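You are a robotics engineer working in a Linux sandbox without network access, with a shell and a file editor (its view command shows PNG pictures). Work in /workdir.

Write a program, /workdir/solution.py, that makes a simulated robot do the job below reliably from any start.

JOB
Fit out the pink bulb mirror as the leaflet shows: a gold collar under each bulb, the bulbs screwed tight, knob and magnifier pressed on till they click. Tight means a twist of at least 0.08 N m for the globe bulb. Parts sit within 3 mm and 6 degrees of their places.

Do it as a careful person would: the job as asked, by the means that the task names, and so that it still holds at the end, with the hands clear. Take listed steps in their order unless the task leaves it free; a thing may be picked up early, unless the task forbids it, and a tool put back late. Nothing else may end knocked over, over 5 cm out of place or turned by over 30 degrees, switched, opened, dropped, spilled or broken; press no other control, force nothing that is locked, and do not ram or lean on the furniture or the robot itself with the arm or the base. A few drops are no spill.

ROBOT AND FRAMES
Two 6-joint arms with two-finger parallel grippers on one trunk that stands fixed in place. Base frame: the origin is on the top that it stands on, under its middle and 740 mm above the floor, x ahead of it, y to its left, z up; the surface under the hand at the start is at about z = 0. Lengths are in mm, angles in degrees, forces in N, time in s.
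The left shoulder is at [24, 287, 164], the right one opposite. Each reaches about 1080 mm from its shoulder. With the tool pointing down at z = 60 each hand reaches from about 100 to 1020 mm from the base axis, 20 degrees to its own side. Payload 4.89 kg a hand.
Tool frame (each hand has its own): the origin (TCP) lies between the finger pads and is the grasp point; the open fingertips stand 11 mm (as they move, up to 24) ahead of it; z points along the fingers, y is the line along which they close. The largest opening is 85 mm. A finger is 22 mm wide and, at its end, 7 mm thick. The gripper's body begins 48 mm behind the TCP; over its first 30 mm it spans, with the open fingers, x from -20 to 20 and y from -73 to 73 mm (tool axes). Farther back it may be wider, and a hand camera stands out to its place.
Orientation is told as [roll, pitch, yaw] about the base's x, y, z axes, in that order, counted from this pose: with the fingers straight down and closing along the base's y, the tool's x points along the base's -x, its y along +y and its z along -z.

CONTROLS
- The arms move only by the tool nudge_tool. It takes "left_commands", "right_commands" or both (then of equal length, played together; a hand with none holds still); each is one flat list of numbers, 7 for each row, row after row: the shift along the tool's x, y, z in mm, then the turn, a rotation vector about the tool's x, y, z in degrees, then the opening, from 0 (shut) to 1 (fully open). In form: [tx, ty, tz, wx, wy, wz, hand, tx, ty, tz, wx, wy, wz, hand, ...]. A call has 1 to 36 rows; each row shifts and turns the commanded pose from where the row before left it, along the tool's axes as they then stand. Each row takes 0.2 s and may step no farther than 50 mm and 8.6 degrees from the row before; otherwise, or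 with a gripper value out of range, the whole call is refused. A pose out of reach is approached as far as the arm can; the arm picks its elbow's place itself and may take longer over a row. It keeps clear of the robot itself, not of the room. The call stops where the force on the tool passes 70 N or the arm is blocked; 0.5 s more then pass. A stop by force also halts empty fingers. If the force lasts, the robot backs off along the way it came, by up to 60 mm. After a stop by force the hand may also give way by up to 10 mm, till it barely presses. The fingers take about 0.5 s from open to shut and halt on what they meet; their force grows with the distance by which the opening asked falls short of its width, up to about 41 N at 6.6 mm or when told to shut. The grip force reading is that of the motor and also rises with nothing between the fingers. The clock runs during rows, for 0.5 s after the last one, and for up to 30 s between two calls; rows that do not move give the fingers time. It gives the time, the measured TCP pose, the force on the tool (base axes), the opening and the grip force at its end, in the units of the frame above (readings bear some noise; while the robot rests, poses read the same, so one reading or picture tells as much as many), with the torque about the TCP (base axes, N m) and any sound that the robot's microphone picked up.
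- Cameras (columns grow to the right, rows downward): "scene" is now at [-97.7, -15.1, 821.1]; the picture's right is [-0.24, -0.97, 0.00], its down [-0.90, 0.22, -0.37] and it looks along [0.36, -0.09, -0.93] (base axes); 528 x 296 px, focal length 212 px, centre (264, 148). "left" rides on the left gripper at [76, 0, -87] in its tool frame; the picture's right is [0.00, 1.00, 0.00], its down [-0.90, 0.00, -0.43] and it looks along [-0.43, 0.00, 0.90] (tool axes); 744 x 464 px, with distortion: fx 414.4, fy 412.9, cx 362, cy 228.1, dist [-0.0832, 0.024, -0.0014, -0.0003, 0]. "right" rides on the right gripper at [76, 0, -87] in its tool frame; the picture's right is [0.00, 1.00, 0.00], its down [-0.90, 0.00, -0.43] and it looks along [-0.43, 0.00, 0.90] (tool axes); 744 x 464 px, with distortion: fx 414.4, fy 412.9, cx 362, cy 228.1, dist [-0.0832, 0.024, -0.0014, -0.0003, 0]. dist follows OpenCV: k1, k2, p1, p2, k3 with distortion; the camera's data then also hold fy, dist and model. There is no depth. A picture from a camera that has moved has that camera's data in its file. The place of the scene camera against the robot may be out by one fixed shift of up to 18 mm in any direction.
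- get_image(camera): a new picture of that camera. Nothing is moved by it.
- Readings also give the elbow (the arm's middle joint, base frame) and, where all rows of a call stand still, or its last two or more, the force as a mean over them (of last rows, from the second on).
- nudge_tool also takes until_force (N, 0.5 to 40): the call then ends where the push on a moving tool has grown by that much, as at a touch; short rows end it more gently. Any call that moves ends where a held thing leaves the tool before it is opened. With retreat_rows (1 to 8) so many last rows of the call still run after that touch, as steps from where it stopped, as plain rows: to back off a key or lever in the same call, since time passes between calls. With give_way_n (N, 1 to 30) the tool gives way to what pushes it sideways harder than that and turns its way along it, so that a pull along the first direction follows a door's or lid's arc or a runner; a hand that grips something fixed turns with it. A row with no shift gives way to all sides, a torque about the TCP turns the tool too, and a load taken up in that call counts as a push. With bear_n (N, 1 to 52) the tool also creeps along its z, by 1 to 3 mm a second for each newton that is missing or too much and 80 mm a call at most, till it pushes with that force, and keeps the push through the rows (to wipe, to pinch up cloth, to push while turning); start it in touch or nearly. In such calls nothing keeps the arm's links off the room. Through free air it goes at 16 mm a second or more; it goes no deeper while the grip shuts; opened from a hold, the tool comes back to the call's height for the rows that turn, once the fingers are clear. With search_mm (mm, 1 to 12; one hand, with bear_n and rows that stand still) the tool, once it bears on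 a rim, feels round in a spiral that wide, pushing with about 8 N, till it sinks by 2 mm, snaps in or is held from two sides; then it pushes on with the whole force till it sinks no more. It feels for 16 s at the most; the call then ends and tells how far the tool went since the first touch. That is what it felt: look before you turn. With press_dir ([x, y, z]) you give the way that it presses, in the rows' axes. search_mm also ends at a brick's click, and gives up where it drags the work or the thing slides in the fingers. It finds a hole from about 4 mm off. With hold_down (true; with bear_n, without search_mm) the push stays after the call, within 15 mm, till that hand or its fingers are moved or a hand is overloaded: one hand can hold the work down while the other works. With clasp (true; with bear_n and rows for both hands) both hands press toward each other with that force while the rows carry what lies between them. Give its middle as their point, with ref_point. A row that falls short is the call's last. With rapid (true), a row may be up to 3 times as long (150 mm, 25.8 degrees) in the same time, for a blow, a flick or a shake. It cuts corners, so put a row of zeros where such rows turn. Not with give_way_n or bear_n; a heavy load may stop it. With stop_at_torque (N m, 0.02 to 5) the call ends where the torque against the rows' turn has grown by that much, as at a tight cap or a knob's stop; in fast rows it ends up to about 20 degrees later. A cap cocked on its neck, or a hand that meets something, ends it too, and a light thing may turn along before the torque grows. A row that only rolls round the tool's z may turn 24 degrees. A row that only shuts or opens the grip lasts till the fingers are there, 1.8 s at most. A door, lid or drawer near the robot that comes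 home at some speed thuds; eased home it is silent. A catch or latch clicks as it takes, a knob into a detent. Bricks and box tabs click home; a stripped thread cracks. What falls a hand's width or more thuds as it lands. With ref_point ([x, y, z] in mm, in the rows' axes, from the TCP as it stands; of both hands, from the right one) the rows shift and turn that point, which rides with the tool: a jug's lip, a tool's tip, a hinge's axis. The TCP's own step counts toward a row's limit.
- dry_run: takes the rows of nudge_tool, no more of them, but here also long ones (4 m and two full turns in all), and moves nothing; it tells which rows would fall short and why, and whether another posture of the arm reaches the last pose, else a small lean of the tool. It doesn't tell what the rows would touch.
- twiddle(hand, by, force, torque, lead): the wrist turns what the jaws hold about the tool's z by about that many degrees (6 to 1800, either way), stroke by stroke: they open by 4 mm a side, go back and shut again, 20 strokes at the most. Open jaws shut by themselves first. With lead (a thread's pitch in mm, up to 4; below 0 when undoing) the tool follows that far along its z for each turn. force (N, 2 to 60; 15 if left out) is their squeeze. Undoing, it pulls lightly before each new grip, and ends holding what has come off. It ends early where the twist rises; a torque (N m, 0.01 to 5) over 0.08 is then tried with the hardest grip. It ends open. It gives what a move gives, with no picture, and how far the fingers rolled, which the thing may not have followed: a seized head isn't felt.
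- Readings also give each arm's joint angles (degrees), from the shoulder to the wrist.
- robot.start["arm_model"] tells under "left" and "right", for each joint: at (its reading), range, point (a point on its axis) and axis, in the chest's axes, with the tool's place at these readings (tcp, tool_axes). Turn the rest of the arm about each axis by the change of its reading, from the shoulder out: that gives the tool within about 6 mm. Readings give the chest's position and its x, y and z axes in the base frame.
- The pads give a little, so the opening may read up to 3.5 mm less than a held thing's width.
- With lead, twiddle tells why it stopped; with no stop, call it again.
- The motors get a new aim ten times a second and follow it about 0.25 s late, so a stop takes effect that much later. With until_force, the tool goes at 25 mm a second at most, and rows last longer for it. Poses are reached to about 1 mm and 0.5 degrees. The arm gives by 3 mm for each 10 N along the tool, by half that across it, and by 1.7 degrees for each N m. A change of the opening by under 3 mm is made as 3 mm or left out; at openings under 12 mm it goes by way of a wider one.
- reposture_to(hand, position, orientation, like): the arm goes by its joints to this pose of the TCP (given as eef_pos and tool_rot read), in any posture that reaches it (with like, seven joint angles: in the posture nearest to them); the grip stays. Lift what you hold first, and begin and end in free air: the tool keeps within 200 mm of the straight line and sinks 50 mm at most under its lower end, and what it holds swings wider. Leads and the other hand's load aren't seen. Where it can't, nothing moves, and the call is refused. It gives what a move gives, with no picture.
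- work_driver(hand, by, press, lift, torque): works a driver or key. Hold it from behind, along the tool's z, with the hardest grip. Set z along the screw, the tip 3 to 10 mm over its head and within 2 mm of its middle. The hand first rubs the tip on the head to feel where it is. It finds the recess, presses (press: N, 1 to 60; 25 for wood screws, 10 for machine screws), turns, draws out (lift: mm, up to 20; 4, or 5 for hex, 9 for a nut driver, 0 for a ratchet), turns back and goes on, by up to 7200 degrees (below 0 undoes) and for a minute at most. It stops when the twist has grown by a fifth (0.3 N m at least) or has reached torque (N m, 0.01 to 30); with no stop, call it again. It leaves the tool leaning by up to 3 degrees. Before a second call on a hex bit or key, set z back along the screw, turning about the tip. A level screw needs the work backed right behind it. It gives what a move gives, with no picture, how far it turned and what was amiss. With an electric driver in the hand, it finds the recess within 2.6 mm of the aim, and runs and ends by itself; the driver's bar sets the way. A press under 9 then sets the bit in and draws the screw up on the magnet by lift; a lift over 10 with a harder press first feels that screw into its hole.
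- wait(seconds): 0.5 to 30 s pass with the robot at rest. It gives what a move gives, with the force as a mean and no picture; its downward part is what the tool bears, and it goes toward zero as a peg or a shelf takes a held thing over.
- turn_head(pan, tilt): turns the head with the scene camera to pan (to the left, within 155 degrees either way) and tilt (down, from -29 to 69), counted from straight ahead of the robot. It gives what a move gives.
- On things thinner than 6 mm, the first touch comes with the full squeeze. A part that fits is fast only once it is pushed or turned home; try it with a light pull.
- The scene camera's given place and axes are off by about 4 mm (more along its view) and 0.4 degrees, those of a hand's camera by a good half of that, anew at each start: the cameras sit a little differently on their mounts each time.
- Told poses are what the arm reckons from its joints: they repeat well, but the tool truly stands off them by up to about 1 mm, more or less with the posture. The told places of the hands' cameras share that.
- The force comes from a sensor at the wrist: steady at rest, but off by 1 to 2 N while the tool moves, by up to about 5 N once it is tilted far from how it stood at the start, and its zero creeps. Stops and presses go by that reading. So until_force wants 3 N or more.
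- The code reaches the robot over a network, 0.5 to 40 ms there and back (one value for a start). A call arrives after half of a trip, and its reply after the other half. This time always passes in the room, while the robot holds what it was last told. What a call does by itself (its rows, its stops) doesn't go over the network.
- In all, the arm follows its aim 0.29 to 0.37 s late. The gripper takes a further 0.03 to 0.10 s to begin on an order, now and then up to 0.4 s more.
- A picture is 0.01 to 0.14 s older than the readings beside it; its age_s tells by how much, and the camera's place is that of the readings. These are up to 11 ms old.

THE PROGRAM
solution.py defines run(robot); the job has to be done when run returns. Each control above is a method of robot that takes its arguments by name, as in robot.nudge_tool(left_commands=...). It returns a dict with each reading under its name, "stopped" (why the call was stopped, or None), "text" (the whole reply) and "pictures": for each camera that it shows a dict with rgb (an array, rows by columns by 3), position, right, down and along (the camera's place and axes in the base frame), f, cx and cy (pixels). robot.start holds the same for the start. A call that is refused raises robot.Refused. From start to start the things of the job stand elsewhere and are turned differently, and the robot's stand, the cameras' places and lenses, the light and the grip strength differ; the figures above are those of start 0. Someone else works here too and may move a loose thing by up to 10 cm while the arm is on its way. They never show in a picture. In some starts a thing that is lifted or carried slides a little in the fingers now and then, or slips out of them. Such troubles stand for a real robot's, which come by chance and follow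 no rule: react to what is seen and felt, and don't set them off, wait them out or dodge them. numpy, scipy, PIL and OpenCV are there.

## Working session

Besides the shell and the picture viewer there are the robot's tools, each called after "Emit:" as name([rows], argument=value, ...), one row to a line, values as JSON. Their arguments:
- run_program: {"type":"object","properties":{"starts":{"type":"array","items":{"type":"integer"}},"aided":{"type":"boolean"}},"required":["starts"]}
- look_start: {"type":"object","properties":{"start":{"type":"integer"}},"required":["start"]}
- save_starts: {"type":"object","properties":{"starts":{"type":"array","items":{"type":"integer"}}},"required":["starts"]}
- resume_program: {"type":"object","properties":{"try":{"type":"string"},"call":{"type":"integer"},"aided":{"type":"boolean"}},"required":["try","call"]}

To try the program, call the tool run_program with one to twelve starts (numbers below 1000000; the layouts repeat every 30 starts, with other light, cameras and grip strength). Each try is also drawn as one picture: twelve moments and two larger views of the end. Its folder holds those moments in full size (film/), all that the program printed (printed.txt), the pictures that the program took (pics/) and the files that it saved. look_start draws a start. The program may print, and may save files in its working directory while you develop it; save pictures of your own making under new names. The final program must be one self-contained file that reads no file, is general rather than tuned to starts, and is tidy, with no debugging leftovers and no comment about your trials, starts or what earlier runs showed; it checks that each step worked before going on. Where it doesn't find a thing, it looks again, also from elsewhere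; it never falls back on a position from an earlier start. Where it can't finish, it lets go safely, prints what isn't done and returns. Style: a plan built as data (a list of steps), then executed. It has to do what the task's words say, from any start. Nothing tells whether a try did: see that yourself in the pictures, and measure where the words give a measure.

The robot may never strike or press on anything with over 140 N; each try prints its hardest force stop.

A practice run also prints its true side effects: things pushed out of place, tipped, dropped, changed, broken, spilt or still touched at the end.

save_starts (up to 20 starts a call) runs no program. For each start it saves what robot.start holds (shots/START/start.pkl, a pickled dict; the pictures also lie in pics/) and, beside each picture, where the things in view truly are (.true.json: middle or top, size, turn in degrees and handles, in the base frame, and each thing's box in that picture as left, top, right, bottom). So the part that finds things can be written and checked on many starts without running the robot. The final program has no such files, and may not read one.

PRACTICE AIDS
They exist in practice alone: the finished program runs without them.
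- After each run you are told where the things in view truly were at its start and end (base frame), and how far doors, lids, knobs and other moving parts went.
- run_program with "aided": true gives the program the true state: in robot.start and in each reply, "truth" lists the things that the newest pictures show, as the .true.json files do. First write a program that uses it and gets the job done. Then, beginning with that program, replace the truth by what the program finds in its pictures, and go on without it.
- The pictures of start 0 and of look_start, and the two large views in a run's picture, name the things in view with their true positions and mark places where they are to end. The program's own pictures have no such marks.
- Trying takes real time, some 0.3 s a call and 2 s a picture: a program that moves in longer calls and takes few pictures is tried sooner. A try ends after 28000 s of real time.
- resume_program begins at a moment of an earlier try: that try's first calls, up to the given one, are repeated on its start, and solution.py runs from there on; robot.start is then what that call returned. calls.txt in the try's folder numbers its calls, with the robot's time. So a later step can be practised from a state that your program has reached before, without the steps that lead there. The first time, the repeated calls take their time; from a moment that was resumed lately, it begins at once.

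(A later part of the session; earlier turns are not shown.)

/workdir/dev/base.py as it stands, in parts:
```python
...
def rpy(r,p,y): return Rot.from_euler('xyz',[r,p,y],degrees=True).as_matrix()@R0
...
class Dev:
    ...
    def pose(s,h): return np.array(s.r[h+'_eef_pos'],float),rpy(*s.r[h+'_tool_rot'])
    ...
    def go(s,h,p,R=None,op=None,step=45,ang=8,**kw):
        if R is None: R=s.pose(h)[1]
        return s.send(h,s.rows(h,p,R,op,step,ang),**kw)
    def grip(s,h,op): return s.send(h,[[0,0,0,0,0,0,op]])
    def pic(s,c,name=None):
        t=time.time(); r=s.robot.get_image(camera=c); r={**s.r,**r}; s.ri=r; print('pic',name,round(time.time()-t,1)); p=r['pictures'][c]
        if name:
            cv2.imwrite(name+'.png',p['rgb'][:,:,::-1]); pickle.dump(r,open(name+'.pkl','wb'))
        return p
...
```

Emit:
run_program(starts=[0], aided=true)

```text
start 0: the program ran to its end; ended at 25 s after 29 calls; force stops 0; side effects: none; picture: runs/005_start0/film.png
truly, at the start (base frame, mm): mirror frame middle [280.0, -25.0, 26.0], turned -90.0 degrees; bulb collar middle [247.0, 295.0, 7.0], turned -74.0 degrees; bulb collar middle [133.0, 314.0, 7.0], turned 39.0 degrees; bulb collar middle [497.0, 220.0, 7.0], turned 104.0 degrees; bulb collar middle [87.0, 147.0, 7.0], turned -29.0 degrees; bulb collar middle [243.0, 187.0, 7.0], turned -36.0 degrees; globe bulb middle [87.0, -187.0, 17.0], turned 41.0 degrees; globe bulb middle [267.0, -320.0, 17.0], turned -162.0 degrees; globe bulb middle [324.0, -225.0, 17.0], turned -35.0 degrees; globe bulb middle [322.0, -399.0, 17.0], turned 40.0 degrees; dimmer knob middle [330.0, 266.0, 10.0], turned 37.0 degrees; round magnifier middle [399.0, 226.0, 7.0], turned -79.0 degrees; mirror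 leaflet middle [562.0, -48.0, 133.0], turned -90.0 degrees; bulb rack middle [305.0, -270.0, 15.0], turned -90.0 degrees; grommet cover middle [367.0, 425.0, 7.0], turned -90.0 degrees
truly, at the end (base frame, mm): mirror frame middle [280.0, -25.0, 26.0], turned -90.0 degrees; bulb collar middle [247.0, 295.0, 7.0], turned -74.0 degrees; bulb collar middle [133.0, 314.0, 7.0], turned 39.0 degrees; bulb collar middle [497.0, 220.0, 7.0], turned 104.0 degrees; bulb collar middle [87.0, 147.0, 7.0], turned -29.0 degrees; bulb collar middle [243.0, 187.0, 7.0], turned -36.0 degrees; globe bulb middle [227.0, -411.0, 17.0], turned -13.0 degrees; globe bulb middle [87.0, -187.0, 17.0], turned 41.0 degrees; globe bulb middle [267.0, -320.0, 17.0], turned -162.0 degrees; globe bulb middle [324.0, -225.0, 17.0], turned -35.0 degrees; globe bulb middle [322.0, -399.0, 17.0], turned 40.0 degrees; dimmer knob middle [330.0, 266.0, 10.0], turned 37.0 degrees; round magnifier middle [399.0, 226.0, 7.0], turned -79.0 degrees; bulb rack middle [305.0, -270.0, 15.0], turned -90.0 degrees; grommet cover middle [367.0, 425.0, 7.0], turned -90.0 degrees; cable grommet middle [387.0, 505.0, 10.0], turned -90.0 degrees
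ot's body; short by 240.0 mm and 0.0 degrees; another posture of the arm reaches the last pose)", 'left hand would fall short': "row 2 (row 2: the arm would meet the robot's body; short by 240.0 mm and 0.0 degrees; another posture of the arm reaches the last pose)", 'truth': [{'name': 'mirror frame', 'centre': [280.0, -25.0, 26.0], 'size': [300.0, 270.0, 52.0], 'yaw': -90.0, 'tilt': 0, 'foot_top_z': [0.0, 52.0]}, {'name': 'bulb collar', 'centre': [247.0, 295.0, 7.0], 'size': [44.0, 44.0, 14.0], 'yaw': -74.0, 'tilt': 0, 'foot_top_z': [0.0, 14.0]}, {'name': 'bulb collar', 'centre': [133.0, 314.0, 7.0], 'size': [44.0, 44.0, 14.0], 'yaw': 39.0, 'tilt': 0, 'foot_top_z': [0.0, 14.0]}, {'name': 'bulb collar', 'centre': [497.0, 220.0, 7.0], 'size': [44.0, 44.0, 14.0], 'yaw': 104.0, 'tilt': 0, 'foot_top_z': [0.0, 14.0]}, {'name': 'bulb collar', 'centre': [87.0, 147.0, 7.0], 'size': [44.0, 44.0, 14.0], 'yaw': -29.0, 'tilt': 0, 'foot_top_z': [0.0, 14.0]}, {'name': 'bulb collar', 'centre': [243.0, 187.0, 7.0], 'size': [44.0, 44.0, 14.0], 'yaw': -36.0, 'tilt': 0, 'foot_top_z': [0.0, 14.0]}, {'name': 'globe bulb', 'centre': [227.0, -411.0, 17.0], 'size': [45.0, 45.0, 78.0], 'yaw': -13.0, 'tilt': 72, 'foot_top_z': [-20.0, 54.0]}, {'name': 'globe bulb', 'centre': [87.0, -187.0, 17.0], 'size': [45.0, 45.0, 78.0], 'yaw': 41.0, 'tilt': 72, 'foot_top_z': [-20.0, 54.0]}, {'name': 'globe bulb', 'centre': [267.0, -320.0, 17.0], 'size': [45.0, 45.0, 78.0], 'yaw': -162.0, 'tilt': 72, 'foot_top_z': [-20.0, 54.0]}, {'name': 'globe bulb', 'centre': [324.0, -225.0, 17.0], 'size': [45.0, 45.0, 78.0], 'yaw': -35.0, 'tilt': 72, 'foot_top_z': [-18.0, 52.0]}, {'name': 'globe bulb', 'centre': [322.0, -399.0, 17.0], 'size': [45.0, 45.0, 78.0], 'yaw': 40.0, 'tilt': 72, 'foot_top_z': [-20.0, 54.0]}, {'name':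 'dimmer knob', 'centre': [330.0, 266.0, 10.0], 'size': [28.0, 28.0, 19.0], 'yaw': 37.0, 'tilt': 0, 'foot_top_z': [0.0, 19.0]}, {'name': 'round magnifier', 'centre': [399.0, 226.0, 7.0], 'size': [52.0, 52.0, 14.0], 'yaw': -79.0, 'tilt': 0, 'foot_top_z': [0.0, 14.0]}, {'name': 'bulb rack', 'centre': [305.0, -270.0, 15.0], 'size': [56.0, 284.0, 30.0], 'yaw': -90.0, 'tilt': 0, 'foot_top_z': [0.0, 30.0]}, {'name': 'grommet cover', 'centre': [367.0, 425.0, 7.0], 'size': [41.0, 41.0, 14.0], 'yaw': -90.0, 'tilt': 0, 'foot_top_z': [0.0, 14.0]}, {'name': 'cable grommet', 'centre': [387.0, 505.0, 10.0], 'size': [50.0, 50.0, 19.0], 'yaw': -90.0, 'tilt': 0, 'foot_top_z': [0.0, 19.0]}], 'pictures': {}}
```

```bash
cd /workdir; ls . runs/005_start0 runs/005_start0/*/; cut -c1-260 runs/005_start0/printed.txt; head -5 runs/005_start0/calls.txt
```

```text
.:
dev
pics
runs
shots
solution.py
start0
view

runs/005_start0:
bulb.pkl
bulb.png
bulbs.pkl
bulbs.png
calls.txt
collar.pkl
collar.png
film
film.png
frame.pkl
frame.png
knob.pkl
knob.png
leaf.pkl
leaf.png
leaf2.pkl
leaf2.png
mag.pkl
mag.png
pics
printed.txt
rack.pkl
rack.png
sock.pkl
sock.png
solution.py
stud1.pkl
stud1.png
stud2.pkl
stud2.png

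runs/005_start0/film/:
00_0s.png
01_0s.png
02_6s.png
03_6s.png
04_12s.png
05_12s.png
06_17s.png
07_17s.png
08_22s.png
09_22s.png
10_25s.png
11_25s.png

runs/005_start0/pics/:
000_left.json
000_left.png
000_right.json
000_right.png
000_scene.json
000_scene.png
004_left.json
004_left.png
007_left.json
007_left.png
010_left.json
010_left.png
013_left.json
013_left.png
015_left.json
015_left.png
017_left.json
017_left.png
021_left.json
021_left.png
023_left.json
023_left.png
025_left.json
025_left.png
028_right.json
028_right.png
030_right.json
030_right.png
032_right.json
032_right.png
0.4s left t 1.1 [540.6, 150.6, 375.0] [0.0, -0.1, 0.0] F [0.1, -0.3, 0.1] T [0.03, 0.0, -0.01] op 85.1 0.0 stop None {} []
0.6s left t 3.0 [349.4, -19.7, 375.1] [0.1, -0.1, 0.0] F [0.1, -0.2, 0.1] T [0.03, 0.03, -0.02] op 85.1 0.0 stop None {} []
0.5s left t 4.5 [390.0, -48.3, 260.4] [-0.3, -24.6, 0.2] F [-0.1, -0.7, 0.2] T [0.09, 0.01, 0.02] op 85.1 0.1 stop None {} []
pic leaf 0.6
0.4s left t 5.9 [449.8, -129.5, 229.8] [0.4, -24.8, 0.0] F [-0.2, -0.5, 0.7] T [0.06, 0.03, 0.01] op 85.1 0.0 stop None {} []
pic leaf2 0.6
0.6s left t 7.7 [300.4, -24.4, 248.3] [-0.6, -0.7, -0.2] F [0.2, 0.0, 0.0] T [0.01, 0.01, 0.0] op 85.1 0.0 stop None {} []
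0.5s left t 9.2 [311.6, -24.6, 249.0] [0.2, 25.6, 0.3] F [-0.1, -0.1, -0.8] T [0.02, 0.01, 0.02] op 85.1 0.0 stop None {} []
pic frame 0.7
0.8s left t 11.7 [174.0, -74.0, 90.4] [0.2, 0.2, -60.2] F [-0.5, 0.2, 0.1] T [-0.02, -0.07, 0.01] op 85.1 0.1 stop None {} []
pic stud1 0.7
0.6s left t 13.1 [174.9, 25.4, 89.2] [-0.2, -0.1, -60.2] F [0.1, -0.7, -0.1] T [0.11, -0.02, -0.01] op 85.1 0.0 stop None {} []
pic stud2 0.7
0.6s left t 14.5 [249.9, 94.8, 90.3] [-0.2, 0.0, -60.2] F [-0.2, -0.7, 0.2] T [0.09, -0.01, -0.01] op 85.1 0.0 stop None {} []
pic sock 0.6
0.9s left t 16.8 [242.7, 186.8, 90.6] [0.3, -0.1, 0.5] F [-0.3, 0.1, 0.0] T [0.01, -0.07, 0.0] op 85.1 0.0 stop None {} []
0.5s left t 17.7 [242.5, 186.9, 50.6] [-0.1, 0.1, 0.0] F [0.1, -0.3, 0.1] T [0.05, 0.02, 0.0] op 85.1 0.0 stop None {} []
pic collar 0.6
0.5s left t 19.1 [330.4, 265.9, 49.8] [-0.3, 0.2, 0.0] F [0.2, -0.2, -0.1] T [0.05, 0.01, -0.01] op 85.1 0.1 stop None {} []
pic knob 0.6
0.4s left t 20.2 [399.2, 226.0, 50.4] [0.5, 0.1, 0.0] F [-0.3, -0.2, 0.7] T [0.03, -0.06, 0.0] op 85.1 0.0 stop None {} []
pic mag 0.6
0.7s right t 22.2 [322.3, -369.7, 249.5] [0.1, -0.2, 0.0] F [-0.3, 0.0, 0.8] T [0.0, -0.02, 0.0] op 85.1 0.0 stop None {} []
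pic bulbs 0.7
0.7s right t 23.8 [321.0, -370.2, 90.6] [0.0, 0.1, 0.0] F [-0.2, -0.2, 0.6] T [0.03, -0.04, 0.03] op 85.1 0.1 stop None {} []
pic bulb 0.6
0.5s right t 25.1 [304.9, -270.5, 99.7] [-0.2, -0.1, 0.0] F [0.1, -0.4, 0.4] T [0.07, 0.02, 0.0] op 85.1 0.1 stop None {} []
pic rack 0.5
taken
{'stopped': None, 'text': "left hand would fall short: row 2 (row 2: the arm would meet the robot's body; short by 240.0 mm and 0.0 degrees; another posture of the arm reaches the last pose)", 'left hand would fall short': "row 2 (row 2: the arm would meet the
1 1.1 s nudge_tool
2 3.0 s nudge_tool
3 4.5 s nudge_tool
4 4.6 s get_image
5 5.9 s nudge_tool
```

View /workdir/runs/005_start0/film.png

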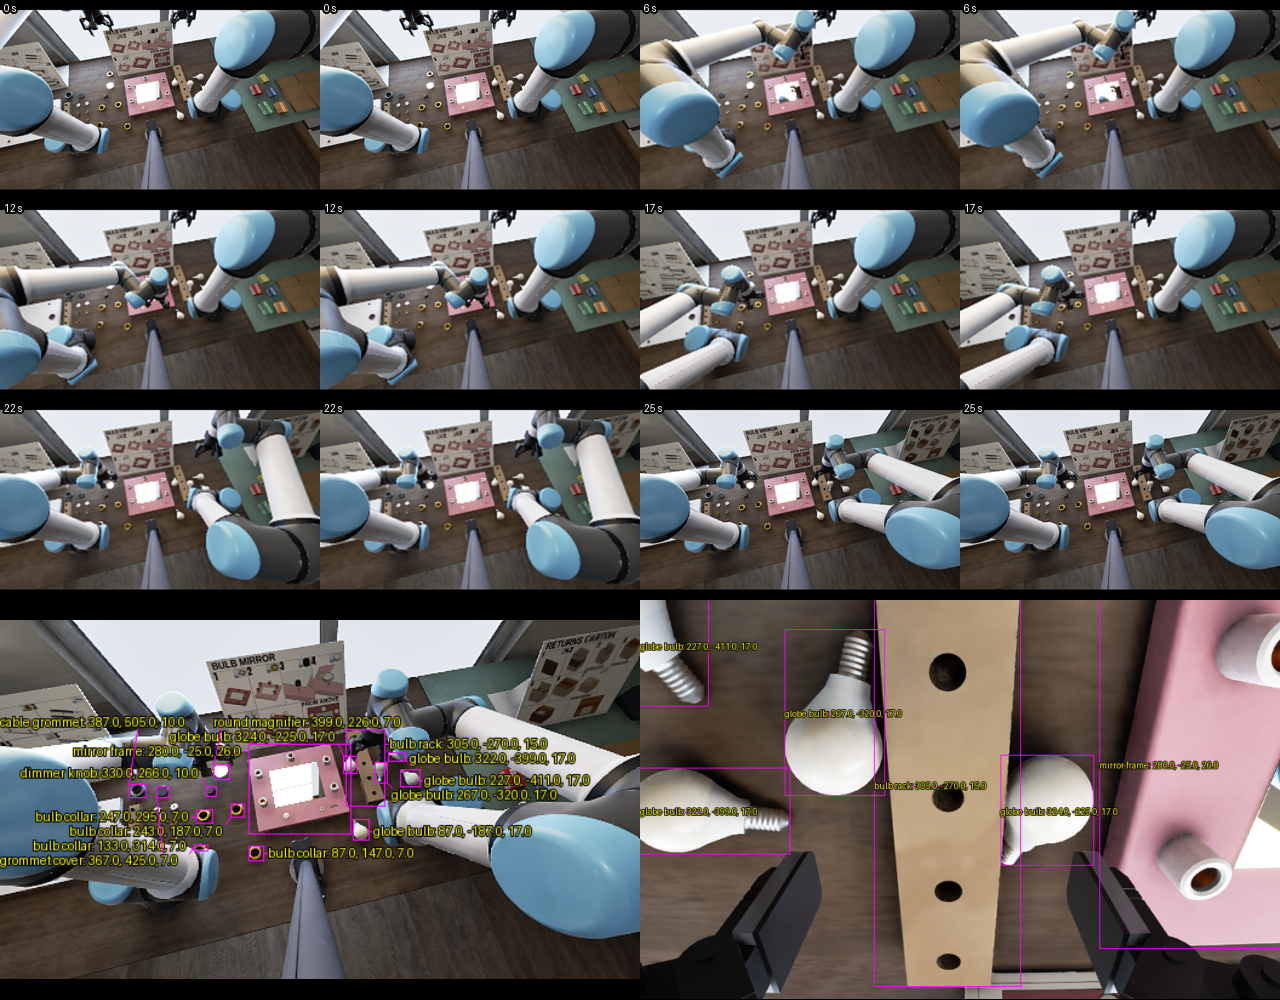

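```bash
cd /workdir; cat > dev/tile.py <<'E'
import sys,cv2,numpy as np
# tile.py out cols scale [rot] files...
out,cols,sc=sys.argv[1],int(sys.argv[2]),float(sys.argv[3]); fs=sys.argv[4:]
rot=fs[0]=='rot'
if rot: fs=fs[1:]
ims=[]
for f in fs:
    im=cv2.imread(f)
    if rot: im=im[::-1,::-1]
    im=cv2.resize(im,None,fx=sc,fy=sc,interpolation=cv2.INTER_CUBIC if sc>1 else cv2.INTER_AREA)
    cv2.putText(im,f.split('/')[-1][:-4],(4,16),0,0.5,(0,255,255),1); ims.append(im)
H=max(i.shape[0] for i in ims);W=max(i.shape[1] for i in ims)
ims=[cv2.copyMakeBorder(i,0,H-i.shape[0],0,W-i.shape[1],0) for i in ims]
while len(ims)%cols: ims.append(ims[0]*0)
cv2.imwrite(out,np.vstack([np.hstack(ims[i:i+cols]) for i in range(0,len(ims),cols)]))
E
R=runs/005_start0; python3 dev/tile.py view/a.png 1 1.6 rot $R/leaf.png $R/leaf2.png; python3 dev/tile.py view/b.png 2 1 rot $R/{frame,stud1,stud2,sock,collar,knob}.png;  python3 dev/tile.py view/c.png 2 1 rot $R/{mag,bulbs,bulb,rack}.png
```

```text
(no output)
```

View /workdir/view/a.png

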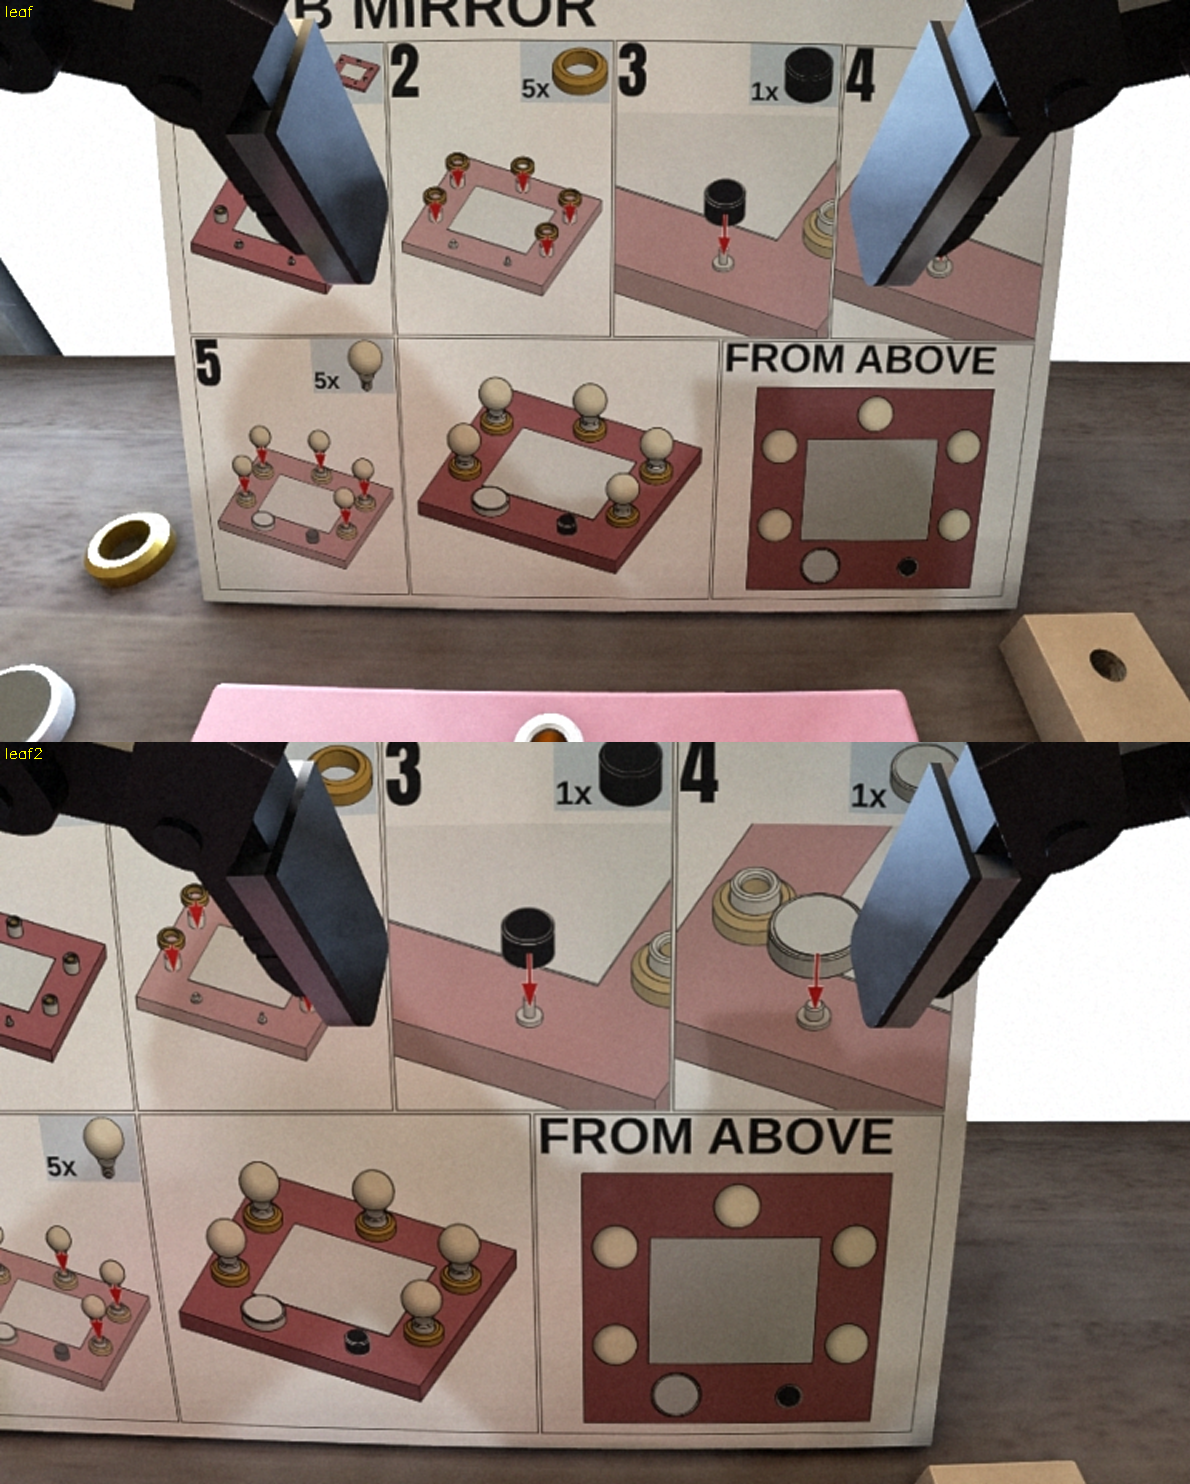

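View /workdir/view/b.png

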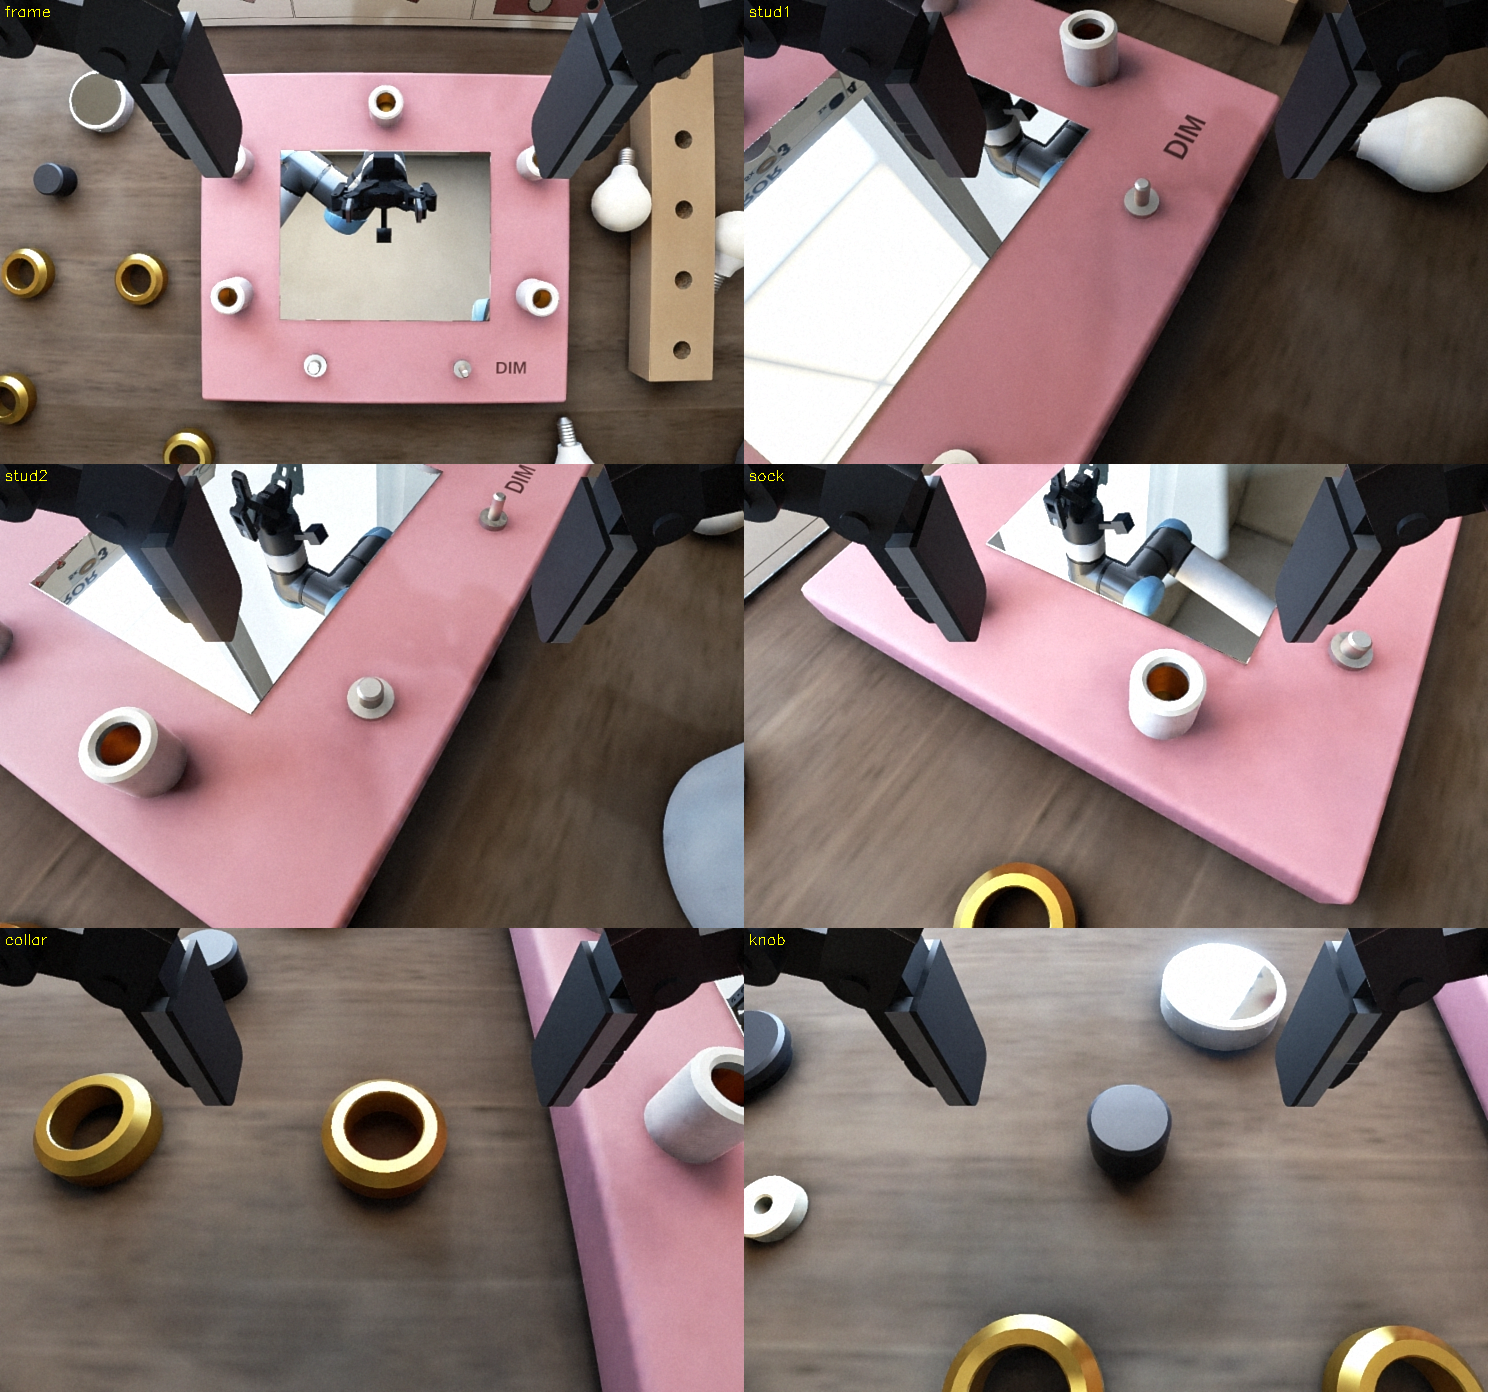

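View /workdir/view/c.png

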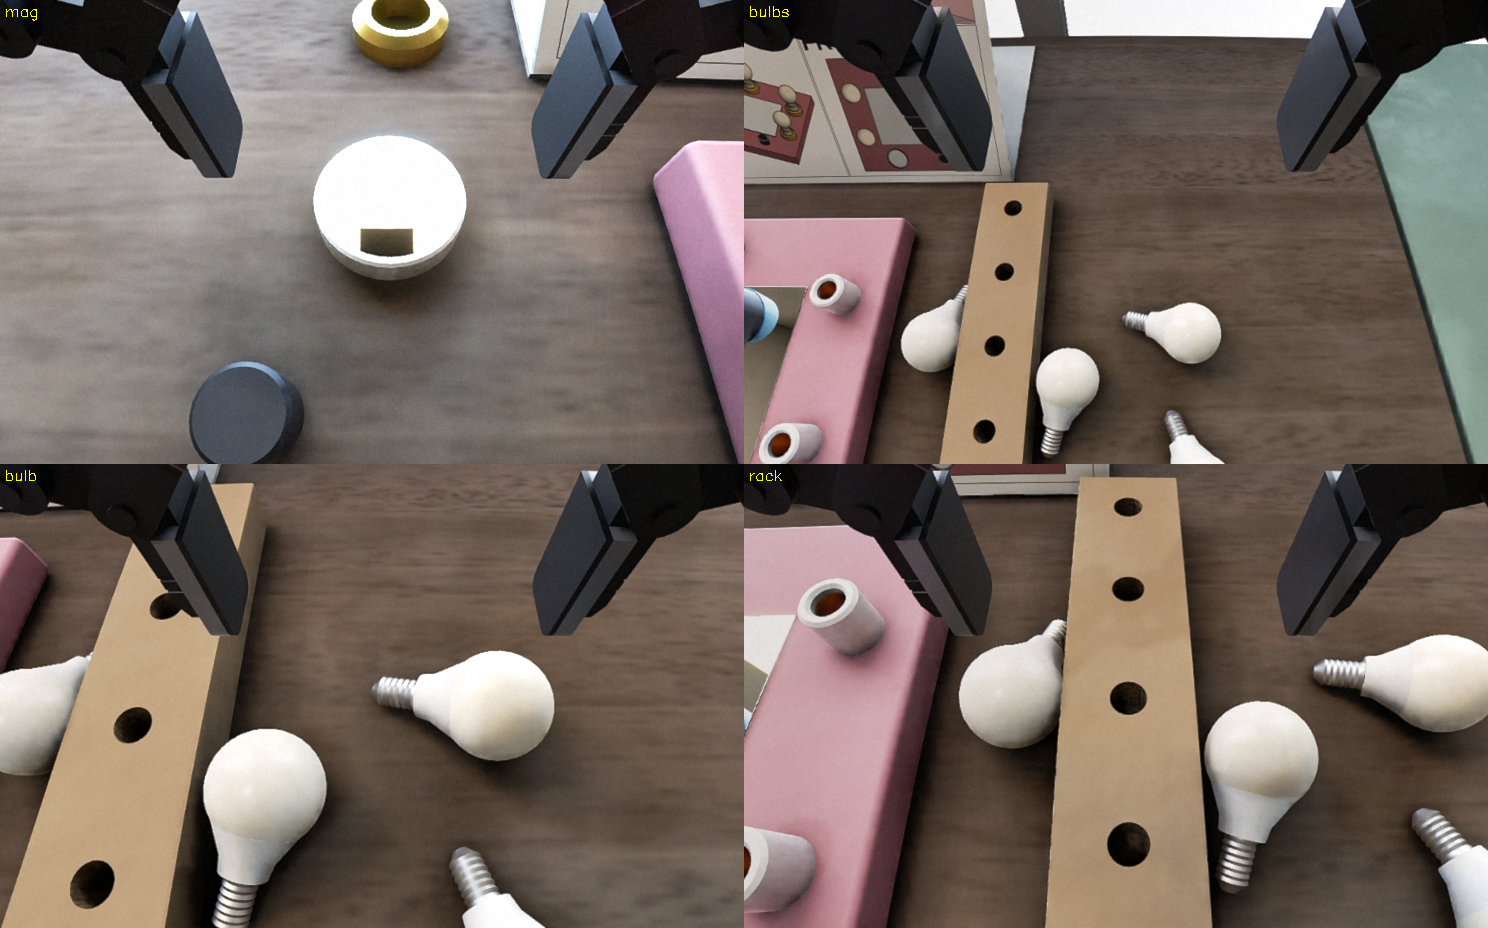

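```bash
cd /workdir
cat > dev/e2.py <<'E'
def run(robot):
    d=Dev(robot)
    def shot(h,p,R,n):
        d.go(h,p,R,quiet=True); d.r=robot.wait(seconds=0.5); d.pic(h,n)
    p,R=d.pose('left'); r=d.go('left',p+[0,0,60])
    d.go('left',[350,-20,375],rpy(0,0,0))
    k=0
    for yaw in(0,-90,-170):
        shot('left',[280,-25,230],rpy(0,0,yaw),f'f{k}'); k+=1
        shot('left',[280,-25,230],rpy(0,25,yaw),f'f{k}'); k+=1
    for (x,y) in[(175,-85),(175,35),(235,95),(340,95),(385,-25)]:
        for yaw in(-150,-60,30):
            if x>380 and yaw<-100: yaw=-110
            shot('left',[x,y,80],rpy(0,0,yaw),f'f{k}'); k+=1
    d.go('left',[300,150,120],rpy(0,0,0))
    for n,(x,y) in dict(c=(243,187),k=(330,266),m=(399,226)).items():
        for i,yaw in enumerate((0,-90,-170)):
            shot('left',[x,y,70],rpy(0,0,yaw),f'{n}{i}')
        shot('left',[x,y,70],rpy(0,0,-90),f'{n}3')
        d.go('left',[x,y,10],rpy(0,0,-90 if n!='k' else -45),op=0.8); d.grip('left',0); d.pic('left',n+'4')
        d.go('left',[x,y,100]); d.pic('left',n+'5')
        if 1:
            d.go('left',[300,100,200],rpy(0,0,0)); 
            d.go('right',[400,-250,250],rpy(0,0,90),quiet=True)
            d.go('right',[300,-90,165],rpy(0,-85,90),quiet=True); d.pic('right',n+'6')
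            d.go('right',[400,-250,250],rpy(0,0,90),quiet=True)
        d.go('left',[x,y,100],rpy(0,0,-90 if n!='k' else -45))
        d.go('left',[x,y,10.5]); d.grip('left',0.8); d.go('left',[x,y,80],op=1)
    for i,yaw in enumerate((90,0,-90)):
        shot('right',[322,-399,80],rpy(0,0,yaw),f'b{i}')
    for i,yaw in enumerate((-90,0,90)):
        shot('right',[305,-270,110],rpy(0,0,yaw),f'r{i}')
E
cat dev/base.py dev/e2.py > solution.py
```

```text
(no output)
```

Emit:
run_program(starts=[0])

```text
start 0: the program ran to its end; ended at 217 s after 162 calls; force stops 4, the hardest at 72 N; side effects: none; picture: runs/006_start0/film.png
truly, at the start (base frame, mm): mirror frame middle [280.0, -25.0, 26.0], turned -90.0 degrees; bulb collar middle [247.0, 295.0, 7.0], turned -74.0 degrees; bulb collar middle [133.0, 314.0, 7.0], turned 39.0 degrees; bulb collar middle [497.0, 220.0, 7.0], turned 104.0 degrees; bulb collar middle [87.0, 147.0, 7.0], turned -29.0 degrees; bulb collar middle [243.0, 187.0, 7.0], turned -36.0 degrees; globe bulb middle [87.0, -187.0, 17.0], turned 41.0 degrees; globe bulb middle [267.0, -320.0, 17.0], turned -162.0 degrees; globe bulb middle [324.0, -225.0, 17.0], turned -35.0 degrees; globe bulb middle [322.0, -399.0, 17.0], turned 40.0 degrees; dimmer knob middle [330.0, 266.0, 10.0], turned 37.0 degrees; round magnifier middle [399.0, 226.0, 7.0], turned -79.0 degrees; mirror leaflet middle [562.0, -48.0, 133.0], turned -90.0 degrees; bulb rack middle [305.0, -270.0, 15.0], turned -90.0 degrees; grommet cover middle [367.0, 425.0, 7.0], turned -90.0 degrees
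truly, at the end (base frame, mm): mirror frame middle [280.0, -25.0, 26.0], turned -90.0 degrees; bulb collar middle [247.0, 295.0, 7.0], turned -74.0 degrees; bulb collar middle [133.0, 314.0, 7.0], turned 39.0 degrees; bulb collar middle [497.0, 220.0, 7.0], turned 104.0 degrees; bulb collar middle [87.0, 147.0, 7.0], turned -29.0 degrees; bulb collar middle [244.0, 187.0, 7.0], turned -38.0 degrees; globe bulb middle [227.0, -411.0, 17.0], turned -13.0 degrees; globe bulb middle [87.0, -187.0, 17.0], turned 41.0 degrees; globe bulb middle [267.0, -320.0, 17.0], turned -162.0 degrees; globe bulb middle [324.0, -225.0, 17.0], turned -35.0 degrees; globe bulb middle [322.0, -399.0, 17.0], turned 40.0 degrees; dimmer knob middle [330.0, 267.0, 10.0], turned 37.0 degrees; round magnifier middle [399.0, 226.0, 7.0], turned -79.0 degrees; bulb rack middle [305.0, -270.0, 15.0], turned -90.0 degrees; grommet cover middle [367.0, 425.0, 7.0], turned -90.0 degrees; cable grommet middle [387.0, 505.0, 10.0], turned -90.0 degrees
rdest at 70 N'} []
pic k6 0.7
1.1s left t 154.3 [329.3, 266.2, 99.5] [0.0, 0.2, -44.9] F [0.1, -0.1, 0.6] T [0.03, 0.01, 0.0] op 27.8 40.4 stop None {'stops so far': '2, the hardest at 70 N'} []
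1.0s left t 156.2 [331.1, 266.3, 24.0] [-0.2, 0.3, -45.0] F [2.3, -0.1, 2.4] T [-0.06, 0.07, 0.02] op 27.8 40.7 stop stopped in row 2 (left hand): the force on the tool passed its limit at 72 N (the readings are from after the stop); the commanded pose is now the measured one {'stops so far': '3, the hardest at 72 N'} []
0.4s left t 157.3 [330.9, 266.2, 23.8] [-0.1, 0.2, -45.0] F [-0.1, 0.0, -0.1] T [0.01, -0.02, 0.01] op 68.5 0.1 stop None {'stops so far': '3, the hardest at 72 N'} []
0.4s left t 158.4 [329.9, 265.8, 80.1] [-0.1, 0.1, -45.0] F [0.2, -0.4, -0.2] T [0.05, 0.03, -0.02] op 85.1 0.1 stop None {'stops so far': '3, the hardest at 72 N'} []
pic m0 0.6
pic m1 0.6
pic m2 0.5
pic m3 0.6
0.7s left t 175.3 [400.9, 225.9, 17.1] [-0.1, 0.0, -89.7] F [-0.6, 4.4, 20.7] T [0.05, 0.11, 0.04] op 67.0 7.0 stop None {'stops so far': '3, the hardest at 72 N'} []
1.6s left t 177.5 [400.5, 225.7, 20.9] [0.0, -0.1, -89.7] F [-6.9, 1.8, 32.0] T [-0.04, 0.01, 0.02] op 51.1 39.2 stop None {'stops so far': '3, the hardest at 72 N'} []
pic m4 0.7
1.1s left t 178.7 [397.9, 226.3, 89.0] [-0.2, -0.1, -89.7] F [-0.1, -0.4, -0.4] T [0.08, -0.02, -0.02] op 50.7 39.2 stop None {'stops so far': '3, the hardest at 72 N'} []
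pic m5 0.6
2.6s left t 181.8 [300.0, 100.1, 200.4] [-0.3, -0.1, 0.1] F [-0.2, 0.3, -0.9] T [-0.03, -0.03, 0.0] op 50.7 38.9 stop None {'stops so far': '3, the hardest at 72 N'} []
pic m6 0.7
2.3s left t 191.7 [399.5, 225.9, 100.1] [-0.2, 0.2, -90.1] F [-0.6, 0.4, -0.3] T [-0.04, -0.09, 0.01] op 50.7 38.9 stop None {'stops so far': '3, the hardest at 72 N'} []
1.0s left t 193.1 [399.0, 226.4, 20.8] [0.0, 0.0, -90.1] F [1.6, 0.2, 2.1] T [-0.05, 0.07, 0.01] op 50.7 38.7 stop stopped in row 2 (left hand): the force on the tool passed its limit at 70 N (the readings are from after the stop); the commanded pose is now the measured one {'stops so far': '4, the hardest at 72 N'} []
0.6s left t 194.2 [398.7, 226.4, 20.8] [0.0, 0.0, -90.0] F [0.2, 0.4, -0.1] T [-0.03, 0.02, 0.0] op 68.1 0.0 stop None {'stops so far': '4, the hardest at 72 N'} []
0.4s left t 195.2 [398.7, 225.5, 80.0] [0.1, 0.0, -90.0] F [-0.1, 0.6, -0.1] T [-0.06, -0.02, -0.01] op 85.1 0.0 stop None {'stops so far': '4, the hardest at 72 N'} []
pic b0 0.8
pic b1 0.7
pic b2 0.7
pic r0 0.6
pic r1 0.6
pic r2 0.6
```

```bash
cd /workdir; R=runs/006_start0; python3 dev/tile.py view/a.png 3 0.8 rot $R/{c5,k5,m5,c6,k6,m6}.png; grep -E "^[0-9.]+s left" $R/printed.txt | cut -c1-170 | sed -n 3,12p
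```

```text
0.5s left t 84.1 [299.8, 150.2, 119.2] [-0.4, 0.0, 0.1] F [-0.2, -0.2, 0.7] T [0.04, -0.04, 0.0] op 85.1 0.0 stop None {} []
0.8s left t 100.6 [244.8, 187.0, 17.5] [0.0, 0.0, -90.0] F [-0.6, 0.4, 3.7] T [0.02, -0.06, 0.0] op 65.1 0.4 stop stopped in row 2 (left hand): the held thing left the to
1.2s left t 102.8 [245.3, 186.6, 22.0] [0.0, 0.0, -90.1] F [-2.6, 2.3, 19.9] T [0.04, -0.16, 0.01] op 43.7 40.3 stop None {} []
0.8s left t 103.9 [242.2, 187.2, 94.6] [0.0, 0.0, -90.0] F [0.1, -0.1, -0.2] T [0.03, 0.01, -0.01] op 43.7 40.8 stop None {} []
1.8s left t 107.1 [300.0, 100.0, 200.8] [-0.3, 0.0, 0.0] F [-0.3, 0.3, 0.0] T [-0.04, -0.03, 0.0] op 43.7 40.8 stop None {} []
1.5s left t 119.2 [242.7, 187.1, 99.7] [-0.1, 0.0, -89.7] F [0.1, -0.4, -0.1] T [0.07, -0.01, 0.01] op 43.7 40.5 stop None {} []
0.8s left t 120.4 [244.1, 186.6, 22.4] [-0.5, 0.3, -89.9] F [-0.7, 0.0, 0.4] T [-0.03, -0.13, 0.01] op 43.7 40.4 stop stopped in row 2 (left hand): the force on the tool 
0.4s left t 121.5 [244.1, 186.7, 22.4] [-0.6, 0.3, -89.9] F [-0.8, 0.3, 0.0] T [-0.04, -0.12, 0.01] op 68.5 0.0 stop None {'stops so far': '1, the hardest at 70 N'} []
0.4s left t 122.6 [242.5, 187.0, 79.0] [-0.5, 0.2, -89.9] F [-0.6, 0.2, -0.2] T [-0.02, -0.09, 0.01] op 85.1 0.1 stop None {'stops so far': '1, the hardest at 70 N'} []
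1.0s left t 141.4 [331.4, 266.5, 17.7] [0.0, 0.0, -45.3] F [0.0, -0.3, 0.5] T [0.06, -0.01, 0.0] op 68.1 0.0 stop stopped in row 6 (left hand): the held thing left the to
```

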